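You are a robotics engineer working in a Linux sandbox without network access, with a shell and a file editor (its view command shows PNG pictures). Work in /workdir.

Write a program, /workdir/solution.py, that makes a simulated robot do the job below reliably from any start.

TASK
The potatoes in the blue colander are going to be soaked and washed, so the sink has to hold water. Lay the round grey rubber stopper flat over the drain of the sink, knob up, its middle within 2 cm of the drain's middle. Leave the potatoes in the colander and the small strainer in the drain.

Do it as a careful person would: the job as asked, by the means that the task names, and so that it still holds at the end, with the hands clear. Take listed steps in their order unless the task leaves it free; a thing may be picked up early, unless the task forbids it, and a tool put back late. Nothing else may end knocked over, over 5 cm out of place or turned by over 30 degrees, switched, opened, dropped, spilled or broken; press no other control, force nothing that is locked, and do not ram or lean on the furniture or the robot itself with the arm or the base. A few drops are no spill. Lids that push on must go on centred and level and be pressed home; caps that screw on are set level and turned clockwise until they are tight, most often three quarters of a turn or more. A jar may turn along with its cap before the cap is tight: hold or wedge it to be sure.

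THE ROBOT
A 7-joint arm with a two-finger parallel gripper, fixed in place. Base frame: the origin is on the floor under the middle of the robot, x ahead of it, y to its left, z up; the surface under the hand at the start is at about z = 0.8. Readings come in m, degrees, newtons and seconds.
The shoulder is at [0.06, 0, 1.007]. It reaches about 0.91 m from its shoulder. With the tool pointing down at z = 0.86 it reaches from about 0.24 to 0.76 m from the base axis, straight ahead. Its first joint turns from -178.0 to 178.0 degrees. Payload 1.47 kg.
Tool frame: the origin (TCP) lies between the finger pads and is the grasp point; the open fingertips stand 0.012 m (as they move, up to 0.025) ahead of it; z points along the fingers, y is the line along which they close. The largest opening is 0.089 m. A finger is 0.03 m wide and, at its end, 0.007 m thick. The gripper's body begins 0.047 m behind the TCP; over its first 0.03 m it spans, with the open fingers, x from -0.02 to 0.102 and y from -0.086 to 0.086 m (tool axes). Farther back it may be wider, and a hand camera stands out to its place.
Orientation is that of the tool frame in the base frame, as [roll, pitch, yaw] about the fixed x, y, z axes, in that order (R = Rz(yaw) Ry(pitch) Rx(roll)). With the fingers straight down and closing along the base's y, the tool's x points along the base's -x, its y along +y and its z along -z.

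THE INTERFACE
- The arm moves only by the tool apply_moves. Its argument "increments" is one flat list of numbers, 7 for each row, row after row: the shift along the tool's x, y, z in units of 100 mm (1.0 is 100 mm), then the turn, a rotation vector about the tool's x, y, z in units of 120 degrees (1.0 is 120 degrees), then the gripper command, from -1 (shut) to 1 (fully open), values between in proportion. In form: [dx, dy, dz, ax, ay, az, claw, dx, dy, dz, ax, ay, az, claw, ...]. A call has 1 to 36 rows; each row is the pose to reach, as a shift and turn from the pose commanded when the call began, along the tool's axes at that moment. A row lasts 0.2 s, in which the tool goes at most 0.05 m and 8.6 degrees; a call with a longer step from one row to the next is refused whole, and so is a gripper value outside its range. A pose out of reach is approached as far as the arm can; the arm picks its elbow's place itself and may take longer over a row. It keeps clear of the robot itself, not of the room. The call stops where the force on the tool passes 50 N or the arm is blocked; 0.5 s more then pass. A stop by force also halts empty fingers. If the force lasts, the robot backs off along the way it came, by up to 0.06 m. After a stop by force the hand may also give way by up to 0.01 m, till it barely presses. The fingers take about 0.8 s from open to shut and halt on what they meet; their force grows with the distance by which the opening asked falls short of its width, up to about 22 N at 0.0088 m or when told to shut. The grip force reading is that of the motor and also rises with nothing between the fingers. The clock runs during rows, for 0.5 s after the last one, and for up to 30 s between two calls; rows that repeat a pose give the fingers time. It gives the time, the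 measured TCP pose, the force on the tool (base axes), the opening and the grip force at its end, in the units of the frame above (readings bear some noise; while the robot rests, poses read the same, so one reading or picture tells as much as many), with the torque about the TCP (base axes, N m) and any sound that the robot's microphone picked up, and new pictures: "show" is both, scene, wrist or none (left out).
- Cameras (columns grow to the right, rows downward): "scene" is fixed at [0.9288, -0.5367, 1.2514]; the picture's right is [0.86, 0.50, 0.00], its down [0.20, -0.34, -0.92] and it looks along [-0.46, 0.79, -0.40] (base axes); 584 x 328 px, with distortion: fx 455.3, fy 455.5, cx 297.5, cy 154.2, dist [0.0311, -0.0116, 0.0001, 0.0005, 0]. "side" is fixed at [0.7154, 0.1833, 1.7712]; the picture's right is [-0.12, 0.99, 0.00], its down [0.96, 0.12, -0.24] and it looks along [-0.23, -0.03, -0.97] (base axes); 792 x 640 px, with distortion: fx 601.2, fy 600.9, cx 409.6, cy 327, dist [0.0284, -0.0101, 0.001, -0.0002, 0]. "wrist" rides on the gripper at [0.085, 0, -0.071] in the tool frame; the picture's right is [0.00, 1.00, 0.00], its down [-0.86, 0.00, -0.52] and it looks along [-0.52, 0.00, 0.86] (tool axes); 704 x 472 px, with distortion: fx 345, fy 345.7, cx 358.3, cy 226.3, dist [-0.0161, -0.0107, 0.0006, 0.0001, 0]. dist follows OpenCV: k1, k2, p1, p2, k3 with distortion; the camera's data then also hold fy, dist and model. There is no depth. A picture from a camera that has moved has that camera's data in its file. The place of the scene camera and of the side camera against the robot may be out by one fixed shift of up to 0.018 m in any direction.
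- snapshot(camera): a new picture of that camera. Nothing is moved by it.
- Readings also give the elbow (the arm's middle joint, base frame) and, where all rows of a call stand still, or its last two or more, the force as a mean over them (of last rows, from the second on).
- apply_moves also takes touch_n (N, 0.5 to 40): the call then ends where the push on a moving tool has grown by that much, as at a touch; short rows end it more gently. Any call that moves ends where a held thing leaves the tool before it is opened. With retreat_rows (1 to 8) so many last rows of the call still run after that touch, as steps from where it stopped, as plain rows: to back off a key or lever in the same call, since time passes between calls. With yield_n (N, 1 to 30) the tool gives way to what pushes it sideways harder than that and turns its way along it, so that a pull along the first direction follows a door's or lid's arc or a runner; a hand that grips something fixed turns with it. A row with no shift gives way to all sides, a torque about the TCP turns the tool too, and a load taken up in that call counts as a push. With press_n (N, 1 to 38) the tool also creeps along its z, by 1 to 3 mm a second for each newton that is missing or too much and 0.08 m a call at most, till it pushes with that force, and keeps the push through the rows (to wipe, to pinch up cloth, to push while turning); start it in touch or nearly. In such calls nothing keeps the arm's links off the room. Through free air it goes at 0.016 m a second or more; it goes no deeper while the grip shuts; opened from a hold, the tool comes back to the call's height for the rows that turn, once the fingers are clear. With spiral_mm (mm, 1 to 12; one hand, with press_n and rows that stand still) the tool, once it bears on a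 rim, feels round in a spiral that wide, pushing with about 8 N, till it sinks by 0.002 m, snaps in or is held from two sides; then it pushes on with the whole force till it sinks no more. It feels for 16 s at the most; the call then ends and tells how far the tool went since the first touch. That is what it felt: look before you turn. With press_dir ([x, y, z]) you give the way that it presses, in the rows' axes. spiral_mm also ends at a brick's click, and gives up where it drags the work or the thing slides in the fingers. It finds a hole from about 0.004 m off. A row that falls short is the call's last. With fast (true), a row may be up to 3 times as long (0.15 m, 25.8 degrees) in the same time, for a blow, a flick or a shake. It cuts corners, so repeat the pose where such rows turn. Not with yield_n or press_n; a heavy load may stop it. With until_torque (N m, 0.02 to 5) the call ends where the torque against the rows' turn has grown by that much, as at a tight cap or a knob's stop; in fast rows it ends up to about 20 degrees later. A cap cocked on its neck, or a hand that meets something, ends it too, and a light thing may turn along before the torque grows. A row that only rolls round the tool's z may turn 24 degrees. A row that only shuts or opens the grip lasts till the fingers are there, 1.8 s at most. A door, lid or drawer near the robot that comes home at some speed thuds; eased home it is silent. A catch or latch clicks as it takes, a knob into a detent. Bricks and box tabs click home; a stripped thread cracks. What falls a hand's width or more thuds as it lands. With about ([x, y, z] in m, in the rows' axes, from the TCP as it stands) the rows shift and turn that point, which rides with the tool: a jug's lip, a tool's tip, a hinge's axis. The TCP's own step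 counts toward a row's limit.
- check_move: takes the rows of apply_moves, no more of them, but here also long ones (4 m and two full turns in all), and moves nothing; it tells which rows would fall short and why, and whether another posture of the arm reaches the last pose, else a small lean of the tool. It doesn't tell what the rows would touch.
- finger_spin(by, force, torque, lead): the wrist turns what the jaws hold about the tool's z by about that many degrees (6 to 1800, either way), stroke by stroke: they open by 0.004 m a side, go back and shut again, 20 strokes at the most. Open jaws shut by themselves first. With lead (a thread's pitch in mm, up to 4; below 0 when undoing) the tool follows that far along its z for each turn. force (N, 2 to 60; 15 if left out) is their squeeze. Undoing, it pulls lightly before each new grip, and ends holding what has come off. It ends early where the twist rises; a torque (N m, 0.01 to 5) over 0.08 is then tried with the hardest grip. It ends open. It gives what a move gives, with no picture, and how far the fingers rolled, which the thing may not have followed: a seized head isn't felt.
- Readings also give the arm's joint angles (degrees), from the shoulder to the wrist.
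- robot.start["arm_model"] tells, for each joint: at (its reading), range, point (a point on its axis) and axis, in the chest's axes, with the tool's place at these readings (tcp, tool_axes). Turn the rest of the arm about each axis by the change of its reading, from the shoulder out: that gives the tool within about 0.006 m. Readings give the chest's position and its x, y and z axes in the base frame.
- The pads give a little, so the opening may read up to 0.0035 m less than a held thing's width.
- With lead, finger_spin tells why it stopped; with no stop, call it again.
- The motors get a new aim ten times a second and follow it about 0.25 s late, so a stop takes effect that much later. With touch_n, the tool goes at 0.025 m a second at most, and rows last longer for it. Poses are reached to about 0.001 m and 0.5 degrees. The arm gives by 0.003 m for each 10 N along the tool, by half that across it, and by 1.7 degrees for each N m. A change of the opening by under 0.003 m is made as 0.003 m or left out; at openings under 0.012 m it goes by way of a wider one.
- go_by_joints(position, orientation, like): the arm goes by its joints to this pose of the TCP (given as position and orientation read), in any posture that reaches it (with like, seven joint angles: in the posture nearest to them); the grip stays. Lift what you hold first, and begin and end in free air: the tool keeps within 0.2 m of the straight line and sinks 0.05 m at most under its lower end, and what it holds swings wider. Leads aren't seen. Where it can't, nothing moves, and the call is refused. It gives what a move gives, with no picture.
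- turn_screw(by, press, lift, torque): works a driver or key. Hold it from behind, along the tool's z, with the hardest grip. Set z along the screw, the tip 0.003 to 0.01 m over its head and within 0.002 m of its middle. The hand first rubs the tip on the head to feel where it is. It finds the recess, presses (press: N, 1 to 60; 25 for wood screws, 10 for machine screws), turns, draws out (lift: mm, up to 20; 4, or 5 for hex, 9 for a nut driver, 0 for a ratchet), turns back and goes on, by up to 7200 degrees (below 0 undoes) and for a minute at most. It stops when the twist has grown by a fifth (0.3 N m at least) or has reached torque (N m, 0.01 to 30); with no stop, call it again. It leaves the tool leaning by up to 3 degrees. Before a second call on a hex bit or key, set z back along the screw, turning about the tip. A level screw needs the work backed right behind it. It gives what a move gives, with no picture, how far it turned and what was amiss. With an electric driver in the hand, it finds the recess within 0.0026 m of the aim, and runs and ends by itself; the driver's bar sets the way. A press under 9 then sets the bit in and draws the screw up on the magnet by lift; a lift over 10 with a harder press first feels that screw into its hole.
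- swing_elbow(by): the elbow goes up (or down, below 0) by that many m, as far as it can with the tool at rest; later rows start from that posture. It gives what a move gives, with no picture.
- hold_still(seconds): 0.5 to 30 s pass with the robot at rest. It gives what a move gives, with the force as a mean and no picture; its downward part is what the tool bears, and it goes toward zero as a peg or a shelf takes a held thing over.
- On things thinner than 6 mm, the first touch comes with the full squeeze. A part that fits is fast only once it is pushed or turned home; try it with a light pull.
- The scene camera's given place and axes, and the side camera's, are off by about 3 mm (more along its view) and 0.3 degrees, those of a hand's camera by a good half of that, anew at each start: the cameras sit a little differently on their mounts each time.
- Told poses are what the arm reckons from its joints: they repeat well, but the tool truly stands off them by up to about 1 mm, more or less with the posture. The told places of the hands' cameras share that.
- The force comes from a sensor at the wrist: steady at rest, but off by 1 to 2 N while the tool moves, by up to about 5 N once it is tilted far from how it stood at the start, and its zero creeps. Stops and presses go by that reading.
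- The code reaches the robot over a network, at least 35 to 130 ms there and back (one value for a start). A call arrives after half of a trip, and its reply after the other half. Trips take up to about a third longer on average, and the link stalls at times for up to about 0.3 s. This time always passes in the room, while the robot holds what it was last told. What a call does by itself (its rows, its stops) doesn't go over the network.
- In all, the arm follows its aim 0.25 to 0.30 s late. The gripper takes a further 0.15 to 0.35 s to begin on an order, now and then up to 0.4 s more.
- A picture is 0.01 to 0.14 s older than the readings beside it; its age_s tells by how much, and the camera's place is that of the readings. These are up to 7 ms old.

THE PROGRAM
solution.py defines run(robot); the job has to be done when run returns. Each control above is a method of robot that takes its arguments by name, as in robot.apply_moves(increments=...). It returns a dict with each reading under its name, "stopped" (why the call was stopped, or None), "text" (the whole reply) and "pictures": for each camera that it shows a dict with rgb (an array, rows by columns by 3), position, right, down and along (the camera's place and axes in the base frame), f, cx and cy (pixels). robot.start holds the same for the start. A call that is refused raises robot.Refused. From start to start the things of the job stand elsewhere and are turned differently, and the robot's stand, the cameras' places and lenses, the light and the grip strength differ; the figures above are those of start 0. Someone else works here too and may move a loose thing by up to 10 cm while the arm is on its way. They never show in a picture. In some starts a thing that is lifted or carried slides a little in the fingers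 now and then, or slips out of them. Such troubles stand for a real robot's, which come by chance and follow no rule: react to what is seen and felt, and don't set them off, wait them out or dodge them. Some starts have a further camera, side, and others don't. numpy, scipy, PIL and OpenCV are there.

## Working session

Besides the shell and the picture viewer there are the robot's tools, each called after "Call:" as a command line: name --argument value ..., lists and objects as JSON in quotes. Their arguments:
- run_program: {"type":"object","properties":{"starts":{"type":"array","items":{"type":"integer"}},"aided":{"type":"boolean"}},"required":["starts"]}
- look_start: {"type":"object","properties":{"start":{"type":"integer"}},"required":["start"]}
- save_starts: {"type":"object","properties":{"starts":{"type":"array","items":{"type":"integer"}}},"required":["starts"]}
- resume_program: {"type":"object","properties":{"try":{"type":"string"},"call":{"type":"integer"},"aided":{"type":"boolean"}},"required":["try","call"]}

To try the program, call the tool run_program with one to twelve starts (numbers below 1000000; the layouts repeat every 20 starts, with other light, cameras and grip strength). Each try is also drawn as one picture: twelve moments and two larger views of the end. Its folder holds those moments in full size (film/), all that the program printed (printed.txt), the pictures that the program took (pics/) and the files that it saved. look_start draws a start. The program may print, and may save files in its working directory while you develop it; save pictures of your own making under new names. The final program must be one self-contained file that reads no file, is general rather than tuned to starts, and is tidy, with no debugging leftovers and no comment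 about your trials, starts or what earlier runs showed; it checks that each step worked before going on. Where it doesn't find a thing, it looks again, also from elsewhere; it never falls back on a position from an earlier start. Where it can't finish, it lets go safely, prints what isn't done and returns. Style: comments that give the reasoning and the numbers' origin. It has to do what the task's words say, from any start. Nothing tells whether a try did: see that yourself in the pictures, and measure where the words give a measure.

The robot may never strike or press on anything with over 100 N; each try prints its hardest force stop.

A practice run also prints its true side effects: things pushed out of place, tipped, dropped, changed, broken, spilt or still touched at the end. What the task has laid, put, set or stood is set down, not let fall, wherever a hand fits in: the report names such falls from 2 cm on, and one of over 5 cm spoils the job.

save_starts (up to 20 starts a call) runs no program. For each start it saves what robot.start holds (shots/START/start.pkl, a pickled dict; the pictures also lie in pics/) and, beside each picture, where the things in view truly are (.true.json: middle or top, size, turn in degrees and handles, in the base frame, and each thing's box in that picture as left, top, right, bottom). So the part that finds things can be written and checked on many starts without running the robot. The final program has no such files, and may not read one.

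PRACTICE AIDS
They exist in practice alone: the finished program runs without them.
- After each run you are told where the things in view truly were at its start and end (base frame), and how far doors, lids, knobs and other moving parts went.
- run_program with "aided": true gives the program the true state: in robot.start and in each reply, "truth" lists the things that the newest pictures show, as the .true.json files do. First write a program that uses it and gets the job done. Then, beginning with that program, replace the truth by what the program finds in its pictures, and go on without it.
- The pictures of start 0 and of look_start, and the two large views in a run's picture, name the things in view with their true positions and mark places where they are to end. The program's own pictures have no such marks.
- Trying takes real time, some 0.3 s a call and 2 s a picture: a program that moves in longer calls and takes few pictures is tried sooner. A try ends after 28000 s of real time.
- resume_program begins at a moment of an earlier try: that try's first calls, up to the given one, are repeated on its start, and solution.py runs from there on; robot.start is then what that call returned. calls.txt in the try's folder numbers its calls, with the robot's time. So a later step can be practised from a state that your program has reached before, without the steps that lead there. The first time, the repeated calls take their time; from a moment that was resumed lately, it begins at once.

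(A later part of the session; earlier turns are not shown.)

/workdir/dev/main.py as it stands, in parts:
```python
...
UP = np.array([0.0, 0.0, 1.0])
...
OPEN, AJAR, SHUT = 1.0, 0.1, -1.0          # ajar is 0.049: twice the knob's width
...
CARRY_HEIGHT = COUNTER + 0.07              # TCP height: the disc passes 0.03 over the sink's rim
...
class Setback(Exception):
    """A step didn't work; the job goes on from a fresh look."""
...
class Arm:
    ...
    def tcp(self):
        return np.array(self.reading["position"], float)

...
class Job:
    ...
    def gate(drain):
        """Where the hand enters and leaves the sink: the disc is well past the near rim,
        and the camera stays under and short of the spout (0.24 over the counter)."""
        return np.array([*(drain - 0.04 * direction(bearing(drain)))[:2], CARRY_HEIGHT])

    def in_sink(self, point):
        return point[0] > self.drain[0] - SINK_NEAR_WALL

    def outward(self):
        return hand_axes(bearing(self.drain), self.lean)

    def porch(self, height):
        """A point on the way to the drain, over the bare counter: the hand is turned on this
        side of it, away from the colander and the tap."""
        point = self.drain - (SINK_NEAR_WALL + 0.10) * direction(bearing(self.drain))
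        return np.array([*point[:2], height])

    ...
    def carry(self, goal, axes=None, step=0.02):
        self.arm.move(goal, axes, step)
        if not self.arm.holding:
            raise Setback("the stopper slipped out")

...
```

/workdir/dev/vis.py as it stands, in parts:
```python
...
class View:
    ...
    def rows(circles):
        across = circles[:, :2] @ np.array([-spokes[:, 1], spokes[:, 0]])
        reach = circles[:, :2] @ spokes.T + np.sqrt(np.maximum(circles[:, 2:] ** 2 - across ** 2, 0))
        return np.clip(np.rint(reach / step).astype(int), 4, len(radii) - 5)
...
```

```bash
cd /workdir; sed -n '6,22p' runs/004_start5/log.txt | cut -c1-200; echo; sed -n '6,200p' runs/004_start6/log.txt | sed 's/ drain .*//' | cut -c1-200
```

```text
t13 mv [0.5481, 0.0833, 0.96] [0.5482, 0.0846, 0.9613] F [0.3, 0.2, 0.3] gap 0.0887 q [26, -7, -16, 133, -4, 34, 3]  
t15 mv [0.49, 0.15, 1.2] [0.49, 0.1498, 1.1999] F [-0.1, 0.0, 0.3] gap 0.0887 q [33, -4, -13, 83, -1, 95, 1]  
  look 2 [0.395, 0.274, 0.813] tilt 0
  spot [0.3945, 0.2726, 0.8076] drain [0.7995, 0.1262, 0.644]
t19 mv [0.3945, 0.2726, 0.97] [0.3948, 0.2724, 0.9703] F [-0.6, -0.3, 0.3] gap 0.0887 q [36, 0, 12, 117, -18, 74, 126]  
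  look 3 [0.395, 0.274, 0.813] tilt 0
  spot [0.3944, 0.2751, 0.8042] drain [0.7995, 0.1262, 0.644]
t21 mv [0.3933, 0.2781, 0.871] [0.3933, 0.2777, 0.8706] F [0.0, -0.1, 0.4] gap 0.0488 q [36, 8, 12, 124, -22, 60, 132]  
  look 4 [0.333, 0.303, 0.813] tilt 0
  spot None drain [0.7995, 0.1262, 0.644]
t23 mv [0.3933, 0.2777, 0.8706] [0.3933, 0.2777, 0.871] F [-0.1, -0.2, 0.2] gap 0.0488 q [36, 8, 12, 124, -22, 60, 132]  
t24 mv [0.3933, 0.2777, 0.901] [0.3933, 0.278, 0.9007] F [-0.1, 0.1, 0.3] gap 0.0488 q [36, 5, 13, 122, -20, 65, 130]  
t26 mv [0.3933, 0.278, 0.96] [0.3934, 0.2778, 0.9603] F [-0.3, -0.2, 0.2] gap 0.0488 q [36, 1, 13, 117, -18, 73, 126]  
t28 mv [0.3934, 0.2778, 0.9603] [0.3933, 0.2779, 0.9603] F [-0.3, -0.2, 0.2] gap 0.0887 q [36, 1, 13, 117, -18, 73, 126]  
  look 5 [0.316, 0.311, 0.813] tilt 0
  spot [0.3165, 0.3115, 0.8058] drain [0.7995, 0.1262, 0.644]
t29 mv [0.3165, 0.3115, 0.97] [0.3163, 0.3118, 0.9698] F [-0.1, -0.4, 0.1] gap 0.0887 q [41, -6, 19, 123, -16, 73, 125]  

t13 mv [0.5559, 0.1184, 0.96] [0.556, 0.1184, 0.9611] F [0.0, -0.1, 0.1] gap 0.0888 q [23, -4, -9, 130, -2, 34, 1]  
t15 mv [0.49, 0.15, 1.2] [0.4906, 0.1509, 1.2004] F [0.1, -0.1, 0.0] gap 0.0888 q [25, -3, -5, 83, 0, 95, 0]  
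  look 2 [0.377, 0.144, 0.813] tilt 0
  spot [0.3824, 0.1462, 0.8102]
t20 mv [0.3824, 0.1462, 0.97] [0.382, 0.1454, 0.9698] F [0.2, 0.2, 0.2] gap 0.0888 q [19, -15, 14, 132, -14, 73, 124]  
  look 3 [0.377, 0.144, 0.813] tilt 0
  spot [0.3795, 0.1416, 0.8053]
t22 mv [0.3792, 0.1448, 0.8721] [0.3788, 0.145, 0.8721] F [0.2, 0.1, 0.3] gap 0.0487 q [18, -7, 16, 141, -18, 58, 131]  
  look 4 [0.377, 0.144, 0.813] tilt 0
  spot [0.3785, 0.1415, 0.8064]
t23 mv [0.3782, 0.1446, 0.8471] [0.3787, 0.1449, 0.8473] F [0.1, 0.0, 0.1] gap 0.0487 q [18, -4, 16, 143, -20, 53, 133]  
t26 mv [0.3787, 0.1449, 0.8213] [0.3785, 0.1442, 0.832] F [0.1, -0.2, 0.4] gap 0.0487 q [18, -2, 16, 144, -22, 51, 135] {'touch_n': 3.0} stopped in row 10: the force on the tool changed by as much as 
t27 mv [0.3785, 0.1442, 0.835] [0.3784, 0.1443, 0.8353] F [0.3, 0.0, -0.1] gap 0.0487 q [18, -3, 16, 143, -21, 51, 135]  
  look 5 [0.377, 0.144, 0.813] tilt 0
  spot [0.3782, 0.1434, 0.8036]
t30 mv [0.3784, 0.1443, 0.8353] [0.3783, 0.1442, 0.8353] F [0.2, -0.1, -0.1] gap 0.0165 q [18, -3, 16, 143, -21, 52, 135]  
t32 mv [0.3783, 0.1442, 0.87] [0.3785, 0.1445, 0.8698] F [0.1, -0.1, -0.6] gap 0.0165 q [18, -7, 16, 142, -18, 57, 131]  
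t35 mv [0.5559, 0.1184, 0.87] [0.5456, 0.1199, 0.8702] F [-0.2, 0.0, 0.0] gap 0.0 q [10, 4, 4, 138, -8, 18, 14]  stopped in row 15: the held thing left the tool; the commanded pose is
t38 mv [0.5456, 0.1199, 0.8702] [0.5455, 0.12, 0.8703] F [0.0, 0.0, 0.2] gap 0.0487 q [10, 4, 4, 138, -8, 18, 14]  
t39 mv [0.5455, 0.12, 0.9003] [0.5458, 0.1205, 0.9006] F [0.0, 0.0, 0.1] gap 0.0487 q [10, 0, 4, 136, -6, 24, 12]  
t41 mv [0.5458, 0.1205, 0.96] [0.546, 0.1199, 0.9604] F [0.1, -0.1, 0.0] gap 0.0487 q [11, -6, 4, 132, -4, 34, 10]  
t43 mv [0.546, 0.1199, 0.9604] [0.546, 0.1198, 0.9602] F [0.2, -0.1, 0.1] gap 0.0888 q [10, -6, 4, 132, -4, 34, 10]  
  look 6 [0.503, 0.128, 0.813] tilt 0
  spot [0.5059, 0.1286, 0.8071]
t47 mv [0.5059, 0.1286, 0.97] [0.5057, 0.1295, 0.9698] F [0.1, 0.0, 0.0] gap 0.0888 q [10, 6, 15, 109, -20, 76, 126]  
  look 7 [0.503, 0.128, 0.813] tilt 0
  spot [0.5047, 0.1256, 0.8057]
t49 mv [0.505, 0.1288, 0.8724] [0.5045, 0.1286, 0.8719] F [0.1, 0.0, 0.1] gap 0.0487 q [11, 13, 14, 118, -23, 62, 132]  
  look 8 [0.553, 0.18, 0.813] tilt 0
  spot None
t52 mv [0.5045, 0.1286, 0.8719] [0.5046, 0.1284, 0.8721] F [0.0, 0.1, 0.0] gap 0.0487 q [11, 13, 14, 118, -23, 62, 132]  
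t53 mv [0.5046, 0.1284, 0.9021] [0.5046, 0.1286, 0.9022] F [0.1, 0.1, -0.3] gap 0.0487 q [11, 10, 14, 116, -22, 66, 130]  
t54 mv [0.5046, 0.1286, 0.96] [0.5051, 0.1287, 0.9609] F [0.1, 0.4, -0.1] gap 0.0487 q [11, 6, 14, 110, -20, 74, 126]  
t57 mv [0.5051, 0.1287, 0.9609] [0.505, 0.1288, 0.9606] F [0.1, 0.2, -0.1] gap 0.0888 q [11, 6, 14, 110, -20, 74, 126]  
  look 9 [0.553, 0.18, 0.813] tilt 0
  spot [0.5556, 0.1795, 0.8028]
t62 mv [0.5556, 0.1795, 0.97] [0.5562, 0.1785, 0.9695] F [0.0, 0.0, -0.1] gap 0.0888 q [10, -2, 9, 125, 1, 37, -1]  
  look 10 [0.553, 0.18, 0.813] tilt 0
  spot [0.556, 0.1814, 0.806]
t64 mv [0.553, 0.1803, 0.8728] [0.5527, 0.1811, 0.8721] F [0.1, 0.0, 0.3] gap 0.0487 q [11, 8, 9, 133, -3, 20, 2]  
  look 11 [0.553, 0.18, 0.813] tilt 0
  spot [0.5553, 0.1813, 0.8065]
t65 mv [0.5523, 0.1802, 0.8473] [0.5522, 0.1803, 0.8473] F [0.1, -0.2, 0.3] gap 0.0487 q [11, 11, 8, 134, -4, 16, 4]  
t68 mv [0.5522, 0.1803, 0.8213] [0.5522, 0.1797, 0.832] F [-0.3, -0.3, 0.6] gap 0.0487 q [12, 13, 8, 134, -6, 14, 4] {'touch_n': 3.0} stopped in row 11: the force on the tool changed by as much as was
t69 mv [0.5522, 0.1797, 0.835] [0.5522, 0.1799, 0.8352] F [-0.1, -0.1, 0.1] gap 0.0487 q [12, 12, 8, 134, -5, 14, 4]  
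  look 12 [0.553, 0.18, 0.813] tilt 0
  spot [0.5554, 0.1811, 0.8058]
t72 mv [0.5522, 0.1799, 0.8352] [0.5527, 0.18, 0.8357] F [0.4, 0.4, 0.6] gap 0.0165 q [12, 12, 8, 134, -6, 14, 4]  
t74 mv [0.5527, 0.18, 0.87] [0.5521, 0.1795, 0.8693] F [0.2, -0.2, -0.6] gap 0.0165 q [11, 8, 9, 133, -3, 19, 2]  
t75 mv [0.5559, 0.1184, 0.87] [0.5562, 0.1189, 0.8704] F [0.1, -0.1, -0.5] gap 0.0165 q [7, 5, 6, 136, -2, 19, 1]  
t78 mv [0.7651, 0.1684, 0.87] [0.7656, 0.1678, 0.8699] F [0.1, -0.2, -0.7] gap 0.0165 q [10, 42, 4, 80, -4, 38, 3]  
t81 mv [0.8012, 0.177, 0.705] [0.8006, 0.1769, 0.7046] F [0.0, -0.2, -0.4] gap 0.0165 q [11, 68, 3, 62, -5, 30, 2]  
t85 mv [0.8006, 0.1769, 0.6596] [0.8015, 0.1766, 0.6855] F [0.4, -0.1, 0.3] gap 0.0165 q [11, 71, 3, 60, -5, 29, 2] {'touch_n': 4.0} stopped in row 14: the force on the tool changed by as much as was 
t87 mv [0.8015, 0.1766, 0.6855] [0.8015, 0.1766, 0.6855] F [0.3, -0.1, 0.2] gap 0.0487 q [11, 71, 3, 60, -5, 29, 2]  
t89 mv [0.8015, 0.1766, 0.7155] [0.8009, 0.1767, 0.7153] F [-0.2, -0.1, 0.0] gap 0.0487 q [11, 67, 3, 62, -5, 31, 2]  
t90 mv [0.7651, 0.1684, 0.87] [0.766, 0.1685, 0.8706] F [0.0, -0.1, 0.1] gap 0.0487 q [10, 43, 4, 78, -4, 40, 3]  
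t93 mv [0.766, 0.1685, 0.8706] [0.766, 0.1685, 0.8703] F [0.0, 0.0, 0.3] gap 0.0888 q [10, 43, 4, 78, -4, 40, 3]  
  look 13 [0.802, 0.177, 0.663] tilt 0
  spot [0.8036, 0.1774, 0.647]
```

```bash
cd /workdir; cat > dev/drop.py <<'E'


# ---- development harness: let go on the way, to rehearse the recovery
DROPS = __DROPS__
_lay = Job.lay
def lay(self, offset):
    arm=self.arm
    if not hasattr(self,'todo'):
        k=int(abs(arm.robot.start['position'][0])*1e4+abs(arm.robot.start['position'][1])*1e4)
        self.todo=list(DROPS.get(round(arm.robot.start['position'][0],2),DROPS[0]))
    if not self.todo or self.__dict__.pop('skip',False): return _lay(self,offset)
    xd=self.todo.pop(0)
    axes=self.outward()
    if self.in_sink(arm.tcp):
        self.carry(arm.tcp+0.03*UP,step=0.01); self.carry(self.gate(self.drain),axes)
    else:
        self.carry(np.array([*arm.tcp[:2],CARRY_HEIGHT]),step=0.01)
    self.carry(self.porch(CARRY_HEIGHT),axes)
    d=self.gate(self.drain)-arm.tcp;n=11;rows=[]
    for k in range(1,n+1):
        p=arm.tcp+d*k/n
        rows+=[*(arm.axes.T@(d*k/n)*10),0,0,0,AJAR if p[0]>xd-0.012 else SHUT]
    rows+=(rows[-7:-1]+[AJAR])*3
    arm.claw=AJAR
    arm.reading=arm.robot.apply_moves(increments=[float(v) for v in rows])
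    x=arm.robot.hold_still(seconds=1.0);x=arm.robot.snapshot(camera='side')
    t=x['truth'];t=t['things'] if isinstance(t,dict) else t
    print('drop',xd,[(a['centre'],a['tilt']) for a in t if a['name']=='sink stopper'])
    raise Setback('test drop')
Job.lay=lay
ATTEMPTS=10
E
cat > dev/build.sh <<'E'
#!/bin/bash
# build.sh [drops]
cd /workdir
if [ -n "$1" ]; then (cat dev/main.py; sed "s/__DROPS__/$1/" dev/drop.py; cat dev/shim.py) > solution.py; else cat dev/main.py dev/shim.py > solution.py; fi
python3 -c "import solution"
E
chmod +x dev/build.sh; dev/build.sh '{0:[0.76,0.73,0.70,0.68],0.39:[0.63,0.65,0.67,0.69],0.43:[0.74,0.71,0.66,0.68]}'
```

```text
(no output)
```

Call:
run_program --starts '[0,1,8]' --aided true

```text
start 0: the program ran to its end; ended at 268 s after 162 calls; force stops 0; side effects: sink plug doesn't lie flat; picture: runs/005_start0/film.png
truly, at the start (base frame, m): sink stopper middle [0.397, 0.403, 0.813], turned 93.0 degrees; sink top [0.811, 0.214, 0.65], turned -90.0 degrees; potato middle [0.611, -0.137, 0.831], turned -90.0 degrees; potato middle [0.584, -0.22, 0.827], turned -90.0 degrees; blue colander middle [0.651, -0.196, 0.86], turned -90.0 degrees; potato middle [0.702, -0.136, 0.826], turned -89.0 degrees; potato middle [0.654, -0.272, 0.83], turned -90.0 degrees; potato middle [0.722, -0.223, 0.832], turned -90.0 degrees
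truly, at the end (base frame, m): sink stopper middle [0.767, 0.176, 0.664], turned 78.0 degrees; sink top [0.811, 0.214, 0.65], turned -90.0 degrees; tap lever middle [0.915, 0.377, 0.852], turned to 0.0 degrees (shut 0.0, open 28.0); mixer ring middle [0.924, 0.391, 0.843], turned to 12.0 degrees (shut 60.0, open -30.0); strainer bail middle [0.825, 0.227, 0.638], turned to -0.0 degrees (shut 0.0, open 180.0); chilli stalk middle [0.789, 0.321, 0.651], turned -128.0 degrees; carrot scrap middle [0.804, 0.226, 0.622], turned -163.0 degrees; onion scrap middle [0.807, 0.209, 0.622], turned -167.0 degrees; potato peel middle [0.799, 0.245, 0.622], turned -163.0 degrees; potato peel middle [0.79, 0.215, 0.619], turned 125.0 degrees; leek scrap middle [0.803, 0.228, 0.619], turned 128.0 degrees; onion scrap middle [0.789, 0.235, 0.616], turned 59.0 degrees; garlic scrap middle [0.804, 0.226, 0.616], turned 62.0 degrees; onion scrap middle [0.819, 0.238, 0.619], turned 122.0 degrees; onion scrap middle [0.802, 0.211, 0.613], turned -12.0 degrees; potato peel middle [0.819, 0.217, 0.616], turned 57.0 degrees
truly, parts that move: tap spout turns from -35 (shut) to 35 (open) degrees: 0 at the start, 0 to 0 on the way, 0 at the end; tap lever turns from 0 (shut) to 28 (open) degrees: 0 at the start, 0 to 0 on the way, 0 at the end; mixer ring turns from 60 (shut) to -30 (open) degrees: 12 at the start, 12 to 12 on the way, 12 at the end; strainer bail turns from 0 (shut) to 180 (open) degrees: -0 at the start, -0 to -0 on the way, -0 at the end; turntable tray turns from 0 (shut) to 360 (open) degrees: -0 at the start, -0 to -0 on the way, -0 at the end
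drop 0.63 [([0.767, 0.176, 0.664], 168)]
Trying again: test drop
Trying again: the stopper was not found knob up
Trying again: the stopper is out of sight
Trying again: a pose is out of reach
Trying again: the stopper is out of sight
Trying again: the stopper was not found knob up
Trying again: a pose is out of reach
Trying again: a pose is out of reach
Trying again: a pose is out of reach
Trying again: the stopper is out of sight
Not done, the drain isn't covered: the stopper is out of sight

start 1: the program ran to its end; ended at 297 s after 185 calls; force stops 0; side effects: sink plug was dropped, not set down; sink plug doesn't lie flat; sink stopper was let fall 18 cm into its place; picture: runs/005_start1/film.png
truly, at the start (base frame, m): sink stopper middle [0.444, 0.214, 0.813], turned 87.0 degrees; sink top [0.811, 0.164, 0.65], turned -90.0 degrees; bottle cap middle [0.671, 0.599, 0.954], turned -20.0 degrees; bottle cap middle [0.616, 0.641, 0.917], turned -30.0 degrees; vinegar bottle middle [0.671, 0.599, 0.88], turned -20.0 degrees; sesame oil bottle middle [0.616, 0.641, 0.87], turned -30.0 degrees; bottle cap middle [0.731, 0.613, 0.981], turned 2.0 degrees; bottle cap middle [0.663, 0.656, 0.93], turned -50.0 degrees
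truly, at the end (base frame, m): sink stopper middle [0.865, 0.175, 0.665], turned 84.0 degrees; sink top [0.811, 0.164, 0.65], turned -90.0 degrees
truly, parts that move: tap spout turns from -35 (shut) to 35 (open) degrees: 0 at the start, 0 to 0 on the way, 0 at the end; tap lever turns from 0 (shut) to 28 (open) degrees: 0 at the start, 0 to 0 on the way, 0 at the end; mixer ring turns from 60 (shut) to -30 (open) degrees: 12 at the start, 12 to 12 on the way, 12 at the end; strainer bail turns from 0 (shut) to 180 (open) degrees: -0 at the start, -0 to -0 on the way, -0 at the end
drop 0.76 [([0.767, 0.123, 0.663], 0)]
Trying again: test drop
drop 0.73 [([0.769, 0.167, 0.663], 0)]
Trying again: test drop
drop 0.7 [([0.865, 0.175, 0.665], 154)]
Trying again: test drop
Trying again: the stopper was not found knob up
Trying again: a pose is out of reach
Trying again: the stopper was not found knob up
Trying again: a pose is out of reach
Trying again: the stopper was not found knob up
Trying again: a pose is out of reach
Trying again: the stopper was not found knob up
Not done, the drain isn't covered: the stopper was not found knob up

start 8: the program ran to its end; ended at 284 s after 178 calls; force stops 0; side effects: sink plug was dropped, not set down; sink plug doesn't lie flat; sink stopper was let fall 16 cm into its place; picture: runs/005_start8/film.png
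truly, at the start (base frame, m): sink stopper middle [0.46, 0.253, 0.813], turned 180.0 degrees; sink top [0.811, 0.264, 0.65], turned -90.0 degrees; potato middle [0.611, -0.087, 0.831], turned -90.0 degrees; blue colander middle [0.651, -0.146, 0.86], turned -90.0 degrees; potato middle [0.584, -0.17, 0.827], turned -90.0 degrees; potato middle [0.702, -0.086, 0.826], turned -89.0 degrees
truly, at the end (base frame, m): sink stopper middle [0.848, 0.245, 0.664], turned 177.0 degrees; sink top [0.811, 0.264, 0.65], turned -90.0 degrees
truly, parts that move: tap spout turns from -35 (shut) to 35 (open) degrees: 0 at the start, 0 to 0 on the way, 0 at the end; tap lever turns from 0 (shut) to 28 (open) degrees: 0 at the start, 0 to 0 on the way, 0 at the end; mixer ring turns from 60 (shut) to -30 (open) degrees: 12 at the start, 12 to 12 on the way, 12 at the end; strainer bail turns from 0 (shut) to 180 (open) degrees: -0 at the start, -0 to -0 on the way, 0 at the end
drop 0.74 [([0.768, 0.268, 0.663], 0)]
Trying again: test drop
drop 0.71 [([0.848, 0.245, 0.664], 168)]
Trying again: test drop
Trying again: a pose is out of reach
Trying again: a pose is out of reach
Trying again: the stopper was not found knob up
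Trying again: a pose is out of reach
Trying again: the stopper was not found knob up
Trying again: the stopper is out of sight
Trying again: a pose is out of reach
Trying again: a pose is out of reach
Not done, the drain isn't covered: a pose is out of reach
```

```bash
cd /workdir; cat dev/main.py
```

```text
"""Lay the rubber stopper over the drain of the sink.

The drain's ring and the stopper are both level circles of known size, so one wrist
picture gives the place of either. The drain lies beyond the reach of an upright hand:
the knob is therefore gripped with the hand already leaning as it has to in the sink,
and the stopper stays level all the way. Lengths are in m, angles in degrees.
"""
from collections import namedtuple

import cv2
import numpy as np
from scipy import ndimage
from scipy.spatial.transform import Rotation

UP = np.array([0.0, 0.0, 1.0])

# The robot, from its description and its arm model.
SHOULDER = np.array([0.06, 0.0, 1.007])
WRIST_BEHIND, WRIST_ASIDE = 0.247, 0.076   # wrist point from the TCP, along and across the tool
WRIST_REACH = 0.638                        # 0.649 with a straight elbow, less a margin
FINGER_HALF_WIDTH = 0.015
OPEN, AJAR, SHUT = 1.0, 0.1, -1.0          # ajar is 0.049: twice the knob's width
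AJAR_TIP = 0.023                           # the fingertips' lead on the TCP when ajar

# The kitchen's and the stopper's dimensions, measured in the pictures.
COUNTER = 0.80
SINK_DEPTH = 0.15
SINK_NEAR_WALL = 0.155                     # from the drain's middle
DRAIN_RADIUS = 0.058
DISC_RADIUS, DISC_THICKNESS = 0.057, 0.003
KNOB_RADIUS, KNOB_MIDDLE, KNOB_TOP = 0.011, 0.018, 0.023   # heights above the disc's face

CARRY_HEIGHT = COUNTER + 0.07              # TCP height: the disc passes 0.03 over the sink's rim
TOLERANCE = 0.010                          # half of what the task allows; the rest is for the camera
ATTEMPTS = 8

Circle = namedtuple("Circle", "centre support clutter")


class Setback(Exception):
    """A step didn't work; the job goes on from a fresh look."""


# ---------------------------------------------------------------- seeing

class View:
    """A wrist picture that can be read at points of the room."""

    def __init__(self, picture, tcp, axes, gap):
        self.cam = picture
        self.origin = np.array(picture["position"], float)
        self.axes = np.array([picture[k] for k in ("right", "down", "along")], float)
        # In a logarithmic picture an edge is as strong in dim light as in bright light.
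        rgb = np.asarray(picture["rgb"], np.float32)
        self.image = np.log(cv2.GaussianBlur(rgb, (0, 0), 0.8) + 20.0)
        # Blank out each finger and its linkage: outlines in the tool's y and z from the pad's face.
        self.free = np.ones(rgb.shape[:2], np.float32)
        tip = 0.013 + 0.011 * min(1.0, (0.089 - gap) / 0.04)
        finger = ((-0.001, tip), (0.009, tip), (0.016, -0.03), (-0.001, -0.03))
        linkage = ((0.0, -0.02), (0.03, -0.02), (0.05, -0.06), (-0.02, -0.06))
        for side in (-1, 1):
            for outline in (finger, linkage):
                corners = np.array([(x, side * (gap / 2 + y), z)
                                    for y, z in outline for x in (-0.018, 0.018)])
                hull = cv2.convexHull(self.project(tcp + corners @ axes.T).astype(np.int32))
                cv2.fillConvexPoly(self.free, hull, 0.0)

    def project(self, points):
        local = (points - self.origin) @ self.axes.T
        depth = np.maximum(local[..., 2], 1e-3)
        # The lens model holds only near the picture, whose corners lie at about 1.1.
        x, y = (np.clip(local[..., k] / depth, -1.5, 1.5) for k in (0, 1))
        k1, k2, p1, p2, k3 = self.cam["dist"]
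        r2 = x * x + y * y
        gain = 1 + r2 * (k1 + r2 * (k2 + r2 * k3))
        u = x * gain + 2 * p1 * x * y + p2 * (r2 + 2 * x * x)
        v = y * gain + 2 * p2 * x * y + p1 * (r2 + 2 * y * y)
        return np.stack([self.cam["cx"] + self.cam["f"] * u, self.cam["cy"] + self.cam["fy"] * v], -1)

    def sample(self, points):
        """The colours at a grid of points, and which of the points are in sight."""
        pixels = self.project(points).astype(np.float32)
        values = cv2.remap(self.image, pixels, None, cv2.INTER_LINEAR, borderMode=cv2.BORDER_REPLICATE)
        return values, cv2.remap(self.free, pixels, None, cv2.INTER_LINEAR) > 0.99

    def at_level(self, point, level):
        """Where the line of sight through a point meets a level."""
        return self.origin + (point - self.origin) * (level - self.origin[2]) / (point[2] - self.origin[2])


def circle_candidates(view, level, radii, count):
    """The likeliest middles of circles at a level, from a plan view of that level."""
    cell = 0.002
    half = min(0.6, 1.3 * (view.origin[2] - level) + 0.06)   # what the camera covers
    span = np.arange(-half, half, cell)
    x, y = np.meshgrid(view.origin[0] + span, view.origin[1] + span)
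    plan, seen = view.sample(np.dstack([x, y, np.full_like(x, level)]))
    plan = cv2.GaussianBlur(plan, (0, 0), 0.7)
    gx, gy = (cv2.Sobel(plan, cv2.CV_32F, *order, scale=1 / 8) for order in ((1, 0), (0, 1)))
    # Grey on steel may be lighter or darker than its ground, so only an edge's direction
    # counts (as a doubled angle), and any edge above the grain (0.008) counts alike.
    weight = cv2.erode(seen.astype(np.float32), np.ones((5, 5))) / ((gx * gx + gy * gy).mean(2) + 0.008 ** 2)
    cos2, sin2 = (gx * gx - gy * gy).mean(2) * weight, (2 * gx * gy).mean(2) * weight
    score = np.zeros(x.shape, np.float32)
    for radius in radii:
        n = int(radius / cell) + 4
        j, i = np.mgrid[-n:n + 1, -n:n + 1]
        ring = np.exp(-0.5 * (np.hypot(i, j) - radius / cell) ** 2)
        ring /= ring.sum()
        angle = 2 * np.arctan2(j, i)
        score = np.maximum(score, cv2.filter2D(cos2, -1, ring * np.cos(angle))
                           + cv2.filter2D(sin2, -1, ring * np.sin(angle)))
    middles = []
    for _ in range(count):
        best = np.unravel_index(score.argmax(), score.shape)
        middles.append(np.array([x[best], y[best], level]))
        score[np.hypot(x - x[best], y - y[best]) < 0.03] = 0
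    return middles


def fit_once(view, centre, radius, smooth_side, slack):
    """Fit a level circle to the edges met along 72 spokes from a rough middle."""
    pixel = np.linalg.norm(centre - view.origin) / view.cam["f"]
    step = pixel / 2
    radii = np.arange(0, radius + 2.5 * slack + 0.012, step)
    angles = np.radians(np.arange(360))
    spokes = np.stack([np.cos(angles), np.sin(angles), np.zeros(360)], -1)
    values, seen = view.sample(centre + radii[:, None, None] * spokes)
    values = ndimage.gaussian_filter1d(values, 2.0, axis=1, mode="wrap")[:, ::5]
    seen = ndimage.minimum_filter(seen, 7, mode=("nearest", "wrap"))[:, ::5]
    spokes = spokes[::5, :2]
    columns = np.arange(len(spokes))

    # An edge is a crest of the slope that stands out from the grain (0.004 a pixel) and from
    # the band, 3 pixels off, on the side where the picture has to be smooth.
    slope = 2 * np.sqrt((ndimage.gaussian_filter1d(values, 1.2, axis=0, order=1) ** 2).mean(2))
    band = max(4, int(0.1 * radius / step))
    beside = ndimage.shift(ndimage.uniform_filter1d(slope, band, axis=0),
                           (-smooth_side * (band // 2 + 6), 0), order=0, mode="nearest")
    crest = slope >= ndimage.maximum_filter1d(slope, 3, axis=0)
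    edge = seen * crest * slope ** 2 / (slope ** 2 + 0.004 ** 2 + (2.5 * beside) ** 2)

    def crossings(circles):
        across = circles[:, :2] @ np.array([-spokes[:, 1], spokes[:, 0]])
        reach = circles[:, :2] @ spokes.T + np.sqrt(np.maximum(circles[:, 2:] ** 2 - across ** 2, 0))
        return np.clip(np.rint(reach / step).astype(int), 4, len(radii) - 5)

    # Try every circle (x, y, radius) within the slack, then settle the best by least squares.
    shifts = np.arange(-slack, slack + 1e-9, max(pixel, slack / 12))
    trials = np.stack(np.meshgrid(shifts, shifts, radius + shifts), -1).reshape(-1, 3)
    widened = ndimage.gaussian_filter1d(ndimage.maximum_filter1d(edge, 3, axis=0), 1.0, axis=0)
    circle = trials[widened[crossings(trials), columns].mean(1).argmax()]
    for _ in range(3):
        near = crossings(circle[None]) + np.arange(-4, 5)[:, None]
        peak = near[edge[near, columns].argmax(0), columns]
        arms = radii[peak, None] * spokes - circle[:2]
        miss = np.linalg.norm(arms, axis=1) - circle[2]
        weight = edge[peak, columns] / (1 + (miss / pixel) ** 2)
        design = np.column_stack([arms / circle[2], np.ones(len(arms))])
        change = np.linalg.lstsq(design * weight[:, None], miss * weight, rcond=None)[0]
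        circle = circle + np.clip(change, -pixel, pixel)

    # Up to 40 % of the rim may be hidden without counting against it.
    hits = np.sum((edge[peak, columns] > 0.35) & (np.abs(miss) < 1.5 * pixel))
    support = hits / max(seen[peak, columns].sum(), 0.6 * len(spokes))
    inside = seen & (radii[:, None] > 0.45 * radii[peak]) & (radii[:, None] < 0.85 * radii[peak])
    clutter = slope[inside].mean() if inside.any() else 0.0
    # The size at which the circle shows tells how far along the line of sight it lies.
    sight = centre + [circle[0], circle[1], 0.0] - view.origin
    return Circle(view.origin + sight * radius / max(circle[2], radius / 2), support, clutter)


def fit_circle(view, centre, radius, smooth_side, slack):
    """A level circle of this radius whose inside (-1) or outside (+1) is smooth: its middle,
    the share of its rim that shows as an edge, and the mean slope of the picture within it."""
    rough = fit_once(view, centre, radius, smooth_side, slack)
    return fit_once(view, rough.centre, radius, smooth_side, slack / 3)


def see_drain(view, level):
    """The drain's middle, or None: a ring in the smooth floor, with the strainer's clutter inside."""
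    fits = [fit_circle(view, middle, DRAIN_RADIUS, +1, 0.012)
            for middle in circle_candidates(view, level, np.arange(0.044, 0.068, 0.002), 2)]
    # A strainer's clutter is near 0.08, a plain surface's under 0.01.
    fits = [f for f in fits if f.support > 0.55 and f.clutter > 0.03 and abs(f.centre[2] - level) < 0.06]
    return max(fits, key=lambda f: f.support).centre if fits else None


def see_stopper(view, ground):
    """The middle of the stopper's upper face, or None: a plain disc on that ground, knob up."""
    level = ground + DISC_THICKNESS
    best, best_score = None, 0.0
    for middle in circle_candidates(view, level, DISC_RADIUS + np.array([-0.002, 0.0, 0.002, 0.004]), 5):
        disc = fit_circle(view, middle, DISC_RADIUS, -1, 0.006)
        if disc.support < 0.55 or disc.clutter > 0.02 or abs(disc.centre[2] - level) > 0.025:
            continue
        top = disc.centre + KNOB_TOP * UP
        knob = fit_circle(view, top, KNOB_RADIUS, -1, 0.004)
        askew = np.linalg.norm(view.at_level(knob.centre, top[2]) - top)
        if knob.support > 0.5 and askew < 0.007 and disc.support + knob.support > best_score:
            best, best_score = disc.centre, disc.support + knob.support
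    return best


# ---------------------------------------------------------------- moving

def bearing(point):
    return np.degrees(np.arctan2(point[1] - SHOULDER[1], point[0] - SHOULDER[0]))


def direction(heading):
    return np.array([np.cos(np.radians(heading)), np.sin(np.radians(heading)), 0.0])


def apart(a, b):
    """The level distance between two points."""
    return float(np.linalg.norm((a - b)[:2]))


def hand_axes(heading, lean):
    """A hand whose fingertips lean towards the heading. The camera is on that side too, so
    it rises with the lean and looks nearly straight down, and the fingers close level."""
    cos, sin = np.cos(np.radians(lean)), np.sin(np.radians(lean))
    x, z = direction(heading) * cos + UP * sin, direction(heading) * sin - UP * cos
    return np.column_stack([x, np.cross(z, x), z])


def grip_point(stopper, axes):
    """The TCP at which the lower corner of the ajar fingers meets the disc, the knob midway on the pads."""
    sin, cos = axes[2, 0], -axes[2, 2]
    height = AJAR_TIP * cos + FINGER_HALF_WIDTH * sin
    return stopper + KNOB_MIDDLE * UP - axes[:, 2] * (height - KNOB_MIDDLE) / cos


def lean_to_reach(point):
    """The least lean that reaches a stopper there. From 20 on, the camera looks well down on
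    the work; over 30, the wrist would come down onto the counter."""
    for lean in range(20, 31):
        axes = hand_axes(bearing(point), lean)
        wrist = grip_point(point, axes) - WRIST_BEHIND * axes[:, 2] - WRIST_ASIDE * axes[:, 0]
        if np.linalg.norm(wrist - SHOULDER) < WRIST_REACH:
            break
    return lean


class Arm:
    """The robot, moved by poses in the base frame."""

    def __init__(self, robot):
        self.robot = robot
        self.reading = robot.start
        self.claw = OPEN

    @property
    def tcp(self):
        return np.array(self.reading["position"], float)

    @property
    def axes(self):
        return Rotation.from_euler("xyz", self.reading["orientation"], degrees=True).as_matrix()

    @property
    def holding(self):
        # The knob, 0.023 wide, squashes to about 0.016; empty fingers shut to nothing.
        return self.claw == SHUT and 0.008 < self.reading["finger_gap"] < 0.030

    def look(self):
        picture = self.robot.snapshot(camera="wrist")["pictures"]["wrist"]
        return View(picture, self.tcp, self.axes, self.reading["finger_gap"])

    def _line(self, goal, axes, step, rest, **options):
        """One call along a straight line; of a long line, as much as a call holds."""
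        shift = self.axes.T @ (goal - self.tcp)
        turn = Rotation.from_matrix(self.axes.T @ axes).as_rotvec(degrees=True)
        count = int(max(1, np.ceil(np.linalg.norm(shift) / step), np.ceil(np.linalg.norm(turn) / 7.0)))
        shares = ([k / count for k in range(1, count + 1)] + [1.0] * rest)[:36]
        rows = [[*(shift * share / 0.1), *(turn * share / 120.0), self.claw] for share in shares]
        self.reading = self.robot.apply_moves(increments=np.ravel(rows).tolist(), **options)
        return shares[-1] == 1.0

    def move(self, goal, axes=None, step=0.035):
        """Go through free air, and make sure of arriving."""
        axes = self.axes if axes is None else axes
        for _ in range(3):
            whole = self._line(goal, axes, step, 1)
            if self.reading["stopped"]:
                raise Setback("a move was stopped: " + str(self.reading["stopped"]))
            if whole and np.linalg.norm(self.tcp - goal) < 0.004:
                return
        raise Setback("a pose is out of reach")

    def feel_down(self, depth, force):
        """Sink slowly by at most this depth; tell whether something bore the hand up."""
        self._line(self.tcp - depth * UP, self.axes, 0.002, 1, touch_n=force)
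        return bool(self.reading["stopped"])

    def set_claw(self, claw):
        self.claw = claw
        self._line(self.tcp, self.axes, 1.0, 4)

    def unfold(self, goal, axes):
        """Go to a high pose with the elbow on top, where it stays clear of everything on the counter."""
        self.move(np.array([*self.tcp[:2], max(self.tcp[2], COUNTER + 0.35)]))
        angles = Rotation.from_matrix(axes).as_euler("xyz", degrees=True)
        try:
            self.reading = self.robot.go_by_joints(position=goal.tolist(), orientation=angles.tolist(),
                                                   like=[float(bearing(goal)), 0, 0, 90, 0, 90, 0])
        except self.robot.Refused:
            self.move(goal, axes)


# ---------------------------------------------------------------- the job

class Job:
    def __init__(self, robot):
        self.arm = Arm(robot)
        self.drain = None
        self.lean = 24

    # The drain

    def find_drain(self):
        """Look down along the far half of the counter, then confirm from right above the drain."""
        arm = self.arm
        start = np.array([0.49, 0.15, COUNTER + 0.40])
        arm.unfold(start, hand_axes(bearing(start), 0))
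        # At x = 0.65 and 0.22 over the counter the hand is above the colander and short of the tap.
        for y in (0.15, 0.32, 0.0, -0.2, 0.15):
            post = np.array([0.65 - 0.2 * abs(y - 0.15), y, COUNTER + 0.22])
            arm.move(post, hand_axes(bearing(post), self.lean))
            rough = see_drain(arm.look(), COUNTER - SINK_DEPTH)
            if rough is None:
                continue
            arm.move(self.gate(rough), hand_axes(bearing(rough), self.lean))
            close = see_drain(arm.look(), rough[2])
            if close is not None and apart(close, rough) < 0.015:
                self.drain = close
                self.lean = lean_to_reach(close)
                return
            arm.move(post)
        raise Setback("the drain was not found")

    @staticmethod
    def gate(drain):
        """Where the hand enters and leaves the sink: the disc is well past the near rim,
        and the camera stays under and short of the spout (0.24 over the counter)."""
        return np.array([*(drain - 0.04 * direction(bearing(drain)))[:2], CARRY_HEIGHT])

    def in_sink(self, point):
        return point[0] > self.drain[0] - SINK_NEAR_WALL

    def outward(self):
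        return hand_axes(bearing(self.drain), self.lean)

    def porch(self, height):
        """A point on the way to the drain, over the bare counter: the hand is turned on this
        side of it, away from the colander and the tap."""
        point = self.drain - (SINK_NEAR_WALL + 0.10) * direction(bearing(self.drain))
        return np.array([*point[:2], height])

    def travel(self, goal, axes):
        """Take the empty hand anywhere, by way of the gate and the porch where the sink's rim lies between."""
        arm = self.arm
        if self.in_sink(arm.tcp) != self.in_sink(goal):
            if arm.tcp[2] < CARRY_HEIGHT - 0.01:
                self.rise()
            arm.move(self.porch(COUNTER + 0.16), self.outward())
        arm.move(goal, axes)

    def rise(self):
        """Draw the fingers off upwards and out of the sink."""
        arm = self.arm
        arm.move(arm.tcp + 0.03 * UP, step=0.015)
        if self.in_sink(arm.tcp):
            arm.move(self.gate(self.drain), self.outward())
        elif arm.tcp[2] < COUNTER + 0.16:
            arm.move(np.array([*arm.tcp[:2], COUNTER + 0.16]))

    # The stopper

    def gripping_axes(self, stopper):
        if self.in_sink(stopper):
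            return hand_axes(bearing(stopper), max(self.lean, lean_to_reach(stopper)))
        # Near the base the arm can't fold enough to lean the hand outwards; the stopper
        # is round, so there the hand leans to the side and is swung round on the way.
        swing = -110 if apart(stopper, SHOULDER) < 0.47 else 0
        return hand_axes(bearing(stopper) + swing, self.lean)

    def spot(self):
        """The stopper as seen from where the hand is, on the counter or in the sink, or None."""
        view = self.arm.look()
        for ground in (COUNTER, self.drain[2]):
            if view.origin[2] > ground + 0.08:
                stopper = see_stopper(view, ground)
                if stopper is not None and (ground == COUNTER or self.in_sink(stopper)):
                    return stopper
        return None

    def find_stopper(self, nearby):
        """Look from here if it should be near, then over the counter and into the sink from several places."""
        stopper = self.spot() if nearby else None
        high = [np.array([x, y, COUNTER + z]) for x, y, z in
                ((0.49, 0.15, 0.40), (0.42, 0.35, 0.34), (0.45, -0.08, 0.36), (0.40, 0.15, 0.28))]
        posts = [(point, hand_axes(bearing(point), 5)) for point in high]
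        posts.insert(1, (self.gate(self.drain), self.outward()))
        posts.insert(2, (self.porch(COUNTER + 0.22) + [0.08, 0.0, 0.0], self.outward()))
        for post in posts:
            if stopper is not None:
                break
            self.travel(*post)
            stopper = self.spot()
        if stopper is None:
            raise Setback("the stopper was not found knob up")
        return stopper

    def pick(self, stopper):
        """Grip the knob. Returns where the stopper's middle is from the TCP, in the tool's axes."""
        arm = self.arm
        if self.in_sink(stopper):
            self.travel(self.gate(self.drain), self.outward())
        else:
            self.travel(np.array([*stopper[:2], COUNTER + 0.17]), self.gripping_axes(stopper))
        stopper = self.sight()
        axes = self.gripping_axes(stopper)

        # Hover with the fingertips over the knob until the stopper is seen where it was aimed for.
        arm.claw = AJAR
        for _ in range(5):
            arm.move(grip_point(stopper, axes) + (KNOB_TOP + 0.017) * UP, axes)
            aimed, stopper = stopper, self.sight()
            if apart(stopper, aimed) < 0.004:
                break
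        else:
            raise Setback("the stopper didn't lie still")

        arm.move(grip_point(stopper, axes) + 0.014 * UP, axes, step=0.015)
        touched = arm.feel_down(0.026, 3.0)
        if not touched or arm.tcp[2] > grip_point(stopper, axes)[2] + 0.011:
            raise Setback("the fingers didn't come down on the disc")
        # Shutting pushes the fingertips 0.002 further out; they should stay just off the disc.
        arm.move(arm.tcp + 0.003 * UP)
        aimed, stopper = stopper, self.sight()
        if apart(stopper, aimed) > 0.007:
            raise Setback("the knob isn't between the fingers")
        arm.set_claw(SHUT)
        if not arm.holding:
            raise Setback("the fingers missed the knob")
        # The fingers draw the knob into their middle.
        return arm.axes.T @ (stopper - arm.tcp) * [1, 0, 1]

    def sight(self):
        stopper = self.spot()
        if stopper is None:
            raise Setback("the stopper is out of sight")
        return stopper

    def carry(self, goal, axes=None, step=0.02):
        self.arm.move(goal, axes, step)
        if not self.arm.holding:
            raise Setback("the stopper slipped out")

    def lay(self, offset):
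        """Carry the stopper low to the drain, set it down by touch and let go."""
        arm = self.arm
        axes = hand_axes(bearing(self.drain), np.degrees(np.arcsin(arm.axes[2, 0])))
        if self.in_sink(arm.tcp):
            self.carry(arm.tcp + 0.025 * UP, step=0.01)
        else:
            self.carry(np.array([*arm.tcp[:2], max(CARRY_HEIGHT, arm.tcp[2] + 0.02)]), step=0.01)
            self.carry(self.porch(CARRY_HEIGHT), axes)
            self.carry(self.gate(self.drain), axes)
        seat = self.drain + DISC_THICKNESS * UP - axes @ offset
        self.carry(seat + 0.025 * UP, axes)
        touched = arm.feel_down(0.045, 4.0)
        if not arm.holding:
            raise Setback("the stopper slipped out")
        if not touched:
            raise Setback("the stopper met no floor")
        arm.set_claw(AJAR)
        self.rise()
        arm.set_claw(OPEN)

    def recover(self):
        """After a setback: set down what is held, and lift the open hand clear."""
        arm = self.arm
        if arm.holding:
            for _ in range(4):
                if arm.feel_down(0.06, 4.0):
                    break
        arm.set_claw(AJAR)
        self.rise()
        arm.set_claw(OPEN)

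    def do(self):
        """Returns None when the stopper is seen lying on the drain, else what is amiss."""
        self.find_drain()
        trouble, nearby = None, False
        for _ in range(ATTEMPTS):
            try:
                self.lay(self.pick(self.find_stopper(nearby)))
                stopper = self.sight()
                miss, height = apart(stopper, self.drain), stopper[2] - DISC_THICKNESS - self.drain[2]
                if miss < TOLERANCE and abs(height) < 0.012:
                    print(f"The stopper lies on the drain, {miss * 1000:.0f} mm off its middle.")
                    return None
                trouble = f"the stopper lies {miss * 1000:.0f} mm off the drain's middle, {height * 1000:.0f} mm up"
            except Setback as setback:
                trouble = str(setback)
                self.recover()
            print("Trying again:", trouble)
            nearby = True
        return trouble


def run(robot):
    job = Job(robot)
    try:
        trouble = job.do()
    except (Setback, robot.Refused) as error:
        trouble = str(error)
    if trouble:
        print("Not done, the drain isn't covered:", trouble)
```

```bash
cd /workdir; cat dev/shim.py dev/drop.py dev/build.sh; ls runs; for s in 0 1 8; do echo == $s; wc runs/005_start$s/log.txt; done
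```

```text
# ---- development shim
import pickle as _pk
_run = run
def run(robot):
    log=open('log.txt','w'); shots=[]; T={}
    def tr(x):
        t=x.get('truth')
        if t:
            for a in (t['things'] if isinstance(t,dict) else t): T[a['name']]=a
    tr(robot.start)
    ol,ok,osp=Arm._line,Arm.look,Job.spot
    r=lambda v:np.round(v,4).tolist()
    def line(s,goal,axes,step,rest,**o):
        w=ol(s,goal,axes,step,rest,**o);x=s.reading;tr(x)
        print('t%.0f'%x['t'],'mv',r(goal),r(s.tcp),'F',x['contact_force'],'gap',x['finger_gap'],'q',[round(q) for q in x['joint angles']],o or '',(x['stopped'] or '')[:70],file=log,flush=True)
        return w
    def look(s):
        x=s.robot.snapshot(camera='wrist');tr(x);p=x['pictures']['wrist']
        shots.append(('%d'%len(shots),p,dict(T),s.reading['position'],s.reading['orientation'],s.reading['finger_gap']))
        st=T.get('sink stopper',{})
        print('  look',len(shots)-1,st.get('centre'),'tilt',st.get('tilt'),file=log,flush=True)
        return View(p,s.tcp,s.axes,s.reading['finger_gap'])
    def spot(s):
        v=osp(s);print('  spot',None if v is None else r(v),'drain',r(s.drain),file=log,flush=True);return v
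    Arm._line,Arm.look,Job.spot=line,look,spot
    try: _run(robot)
    finally:
        _pk.dump(shots,open('shots.pkl','wb'));Arm._line,Arm.look,Job.spot=ol,ok,osp


# ---- development harness: let go on the way, to rehearse the recovery
DROPS = __DROPS__
_lay = Job.lay
def lay(self, offset):
    arm=self.arm
    if not hasattr(self,'todo'):
        k=int(abs(arm.robot.start['position'][0])*1e4+abs(arm.robot.start['position'][1])*1e4)
        self.todo=list(DROPS.get(round(arm.robot.start['position'][0],2),DROPS[0]))
    if not self.todo or self.__dict__.pop('skip',False): return _lay(self,offset)
    xd=self.todo.pop(0)
    axes=self.outward()
    if self.in_sink(arm.tcp):
        self.carry(arm.tcp+0.03*UP,step=0.01); self.carry(self.gate(self.drain),axes)
    else:
        self.carry(np.array([*arm.tcp[:2],CARRY_HEIGHT]),step=0.01)
    self.carry(self.porch(CARRY_HEIGHT),axes)
    d=self.gate(self.drain)-arm.tcp;n=11;rows=[]
    for k in range(1,n+1):
        p=arm.tcp+d*k/n
        rows+=[*(arm.axes.T@(d*k/n)*10),0,0,0,AJAR if p[0]>xd-0.012 else SHUT]
    rows+=(rows[-7:-1]+[AJAR])*3
    arm.claw=AJAR
    arm.reading=arm.robot.apply_moves(increments=[float(v) for v in rows])
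    x=arm.robot.hold_still(seconds=1.0);x=arm.robot.snapshot(camera='side')
    t=x['truth'];t=t['things'] if isinstance(t,dict) else t
    print('drop',xd,[(a['centre'],a['tilt']) for a in t if a['name']=='sink stopper'])
    raise Setback('test drop')
Job.lay=lay
ATTEMPTS=10
#!/bin/bash
# build.sh [drops]
cd /workdir
if [ -n "$1" ]; then (cat dev/main.py; sed "s/__DROPS__/$1/" dev/drop.py; cat dev/shim.py) > solution.py; else cat dev/main.py dev/shim.py > solution.py; fi
python3 -c "import solution"
002_start0
003_start1
003_start12
003_start13
003_start17
003_start3
003_start4
003_start7
003_start8
004_start10
004_start11
004_start12
004_start2
004_start3
004_start5
004_start6
004_start9
005_start0
005_start1
005_start8
== 0
  204  3072 17160 runs/005_start0/log.txt
== 1
  228  3427 19146 runs/005_start1/log.txt
== 8
  221  3346 18748 runs/005_start8/log.txt
```

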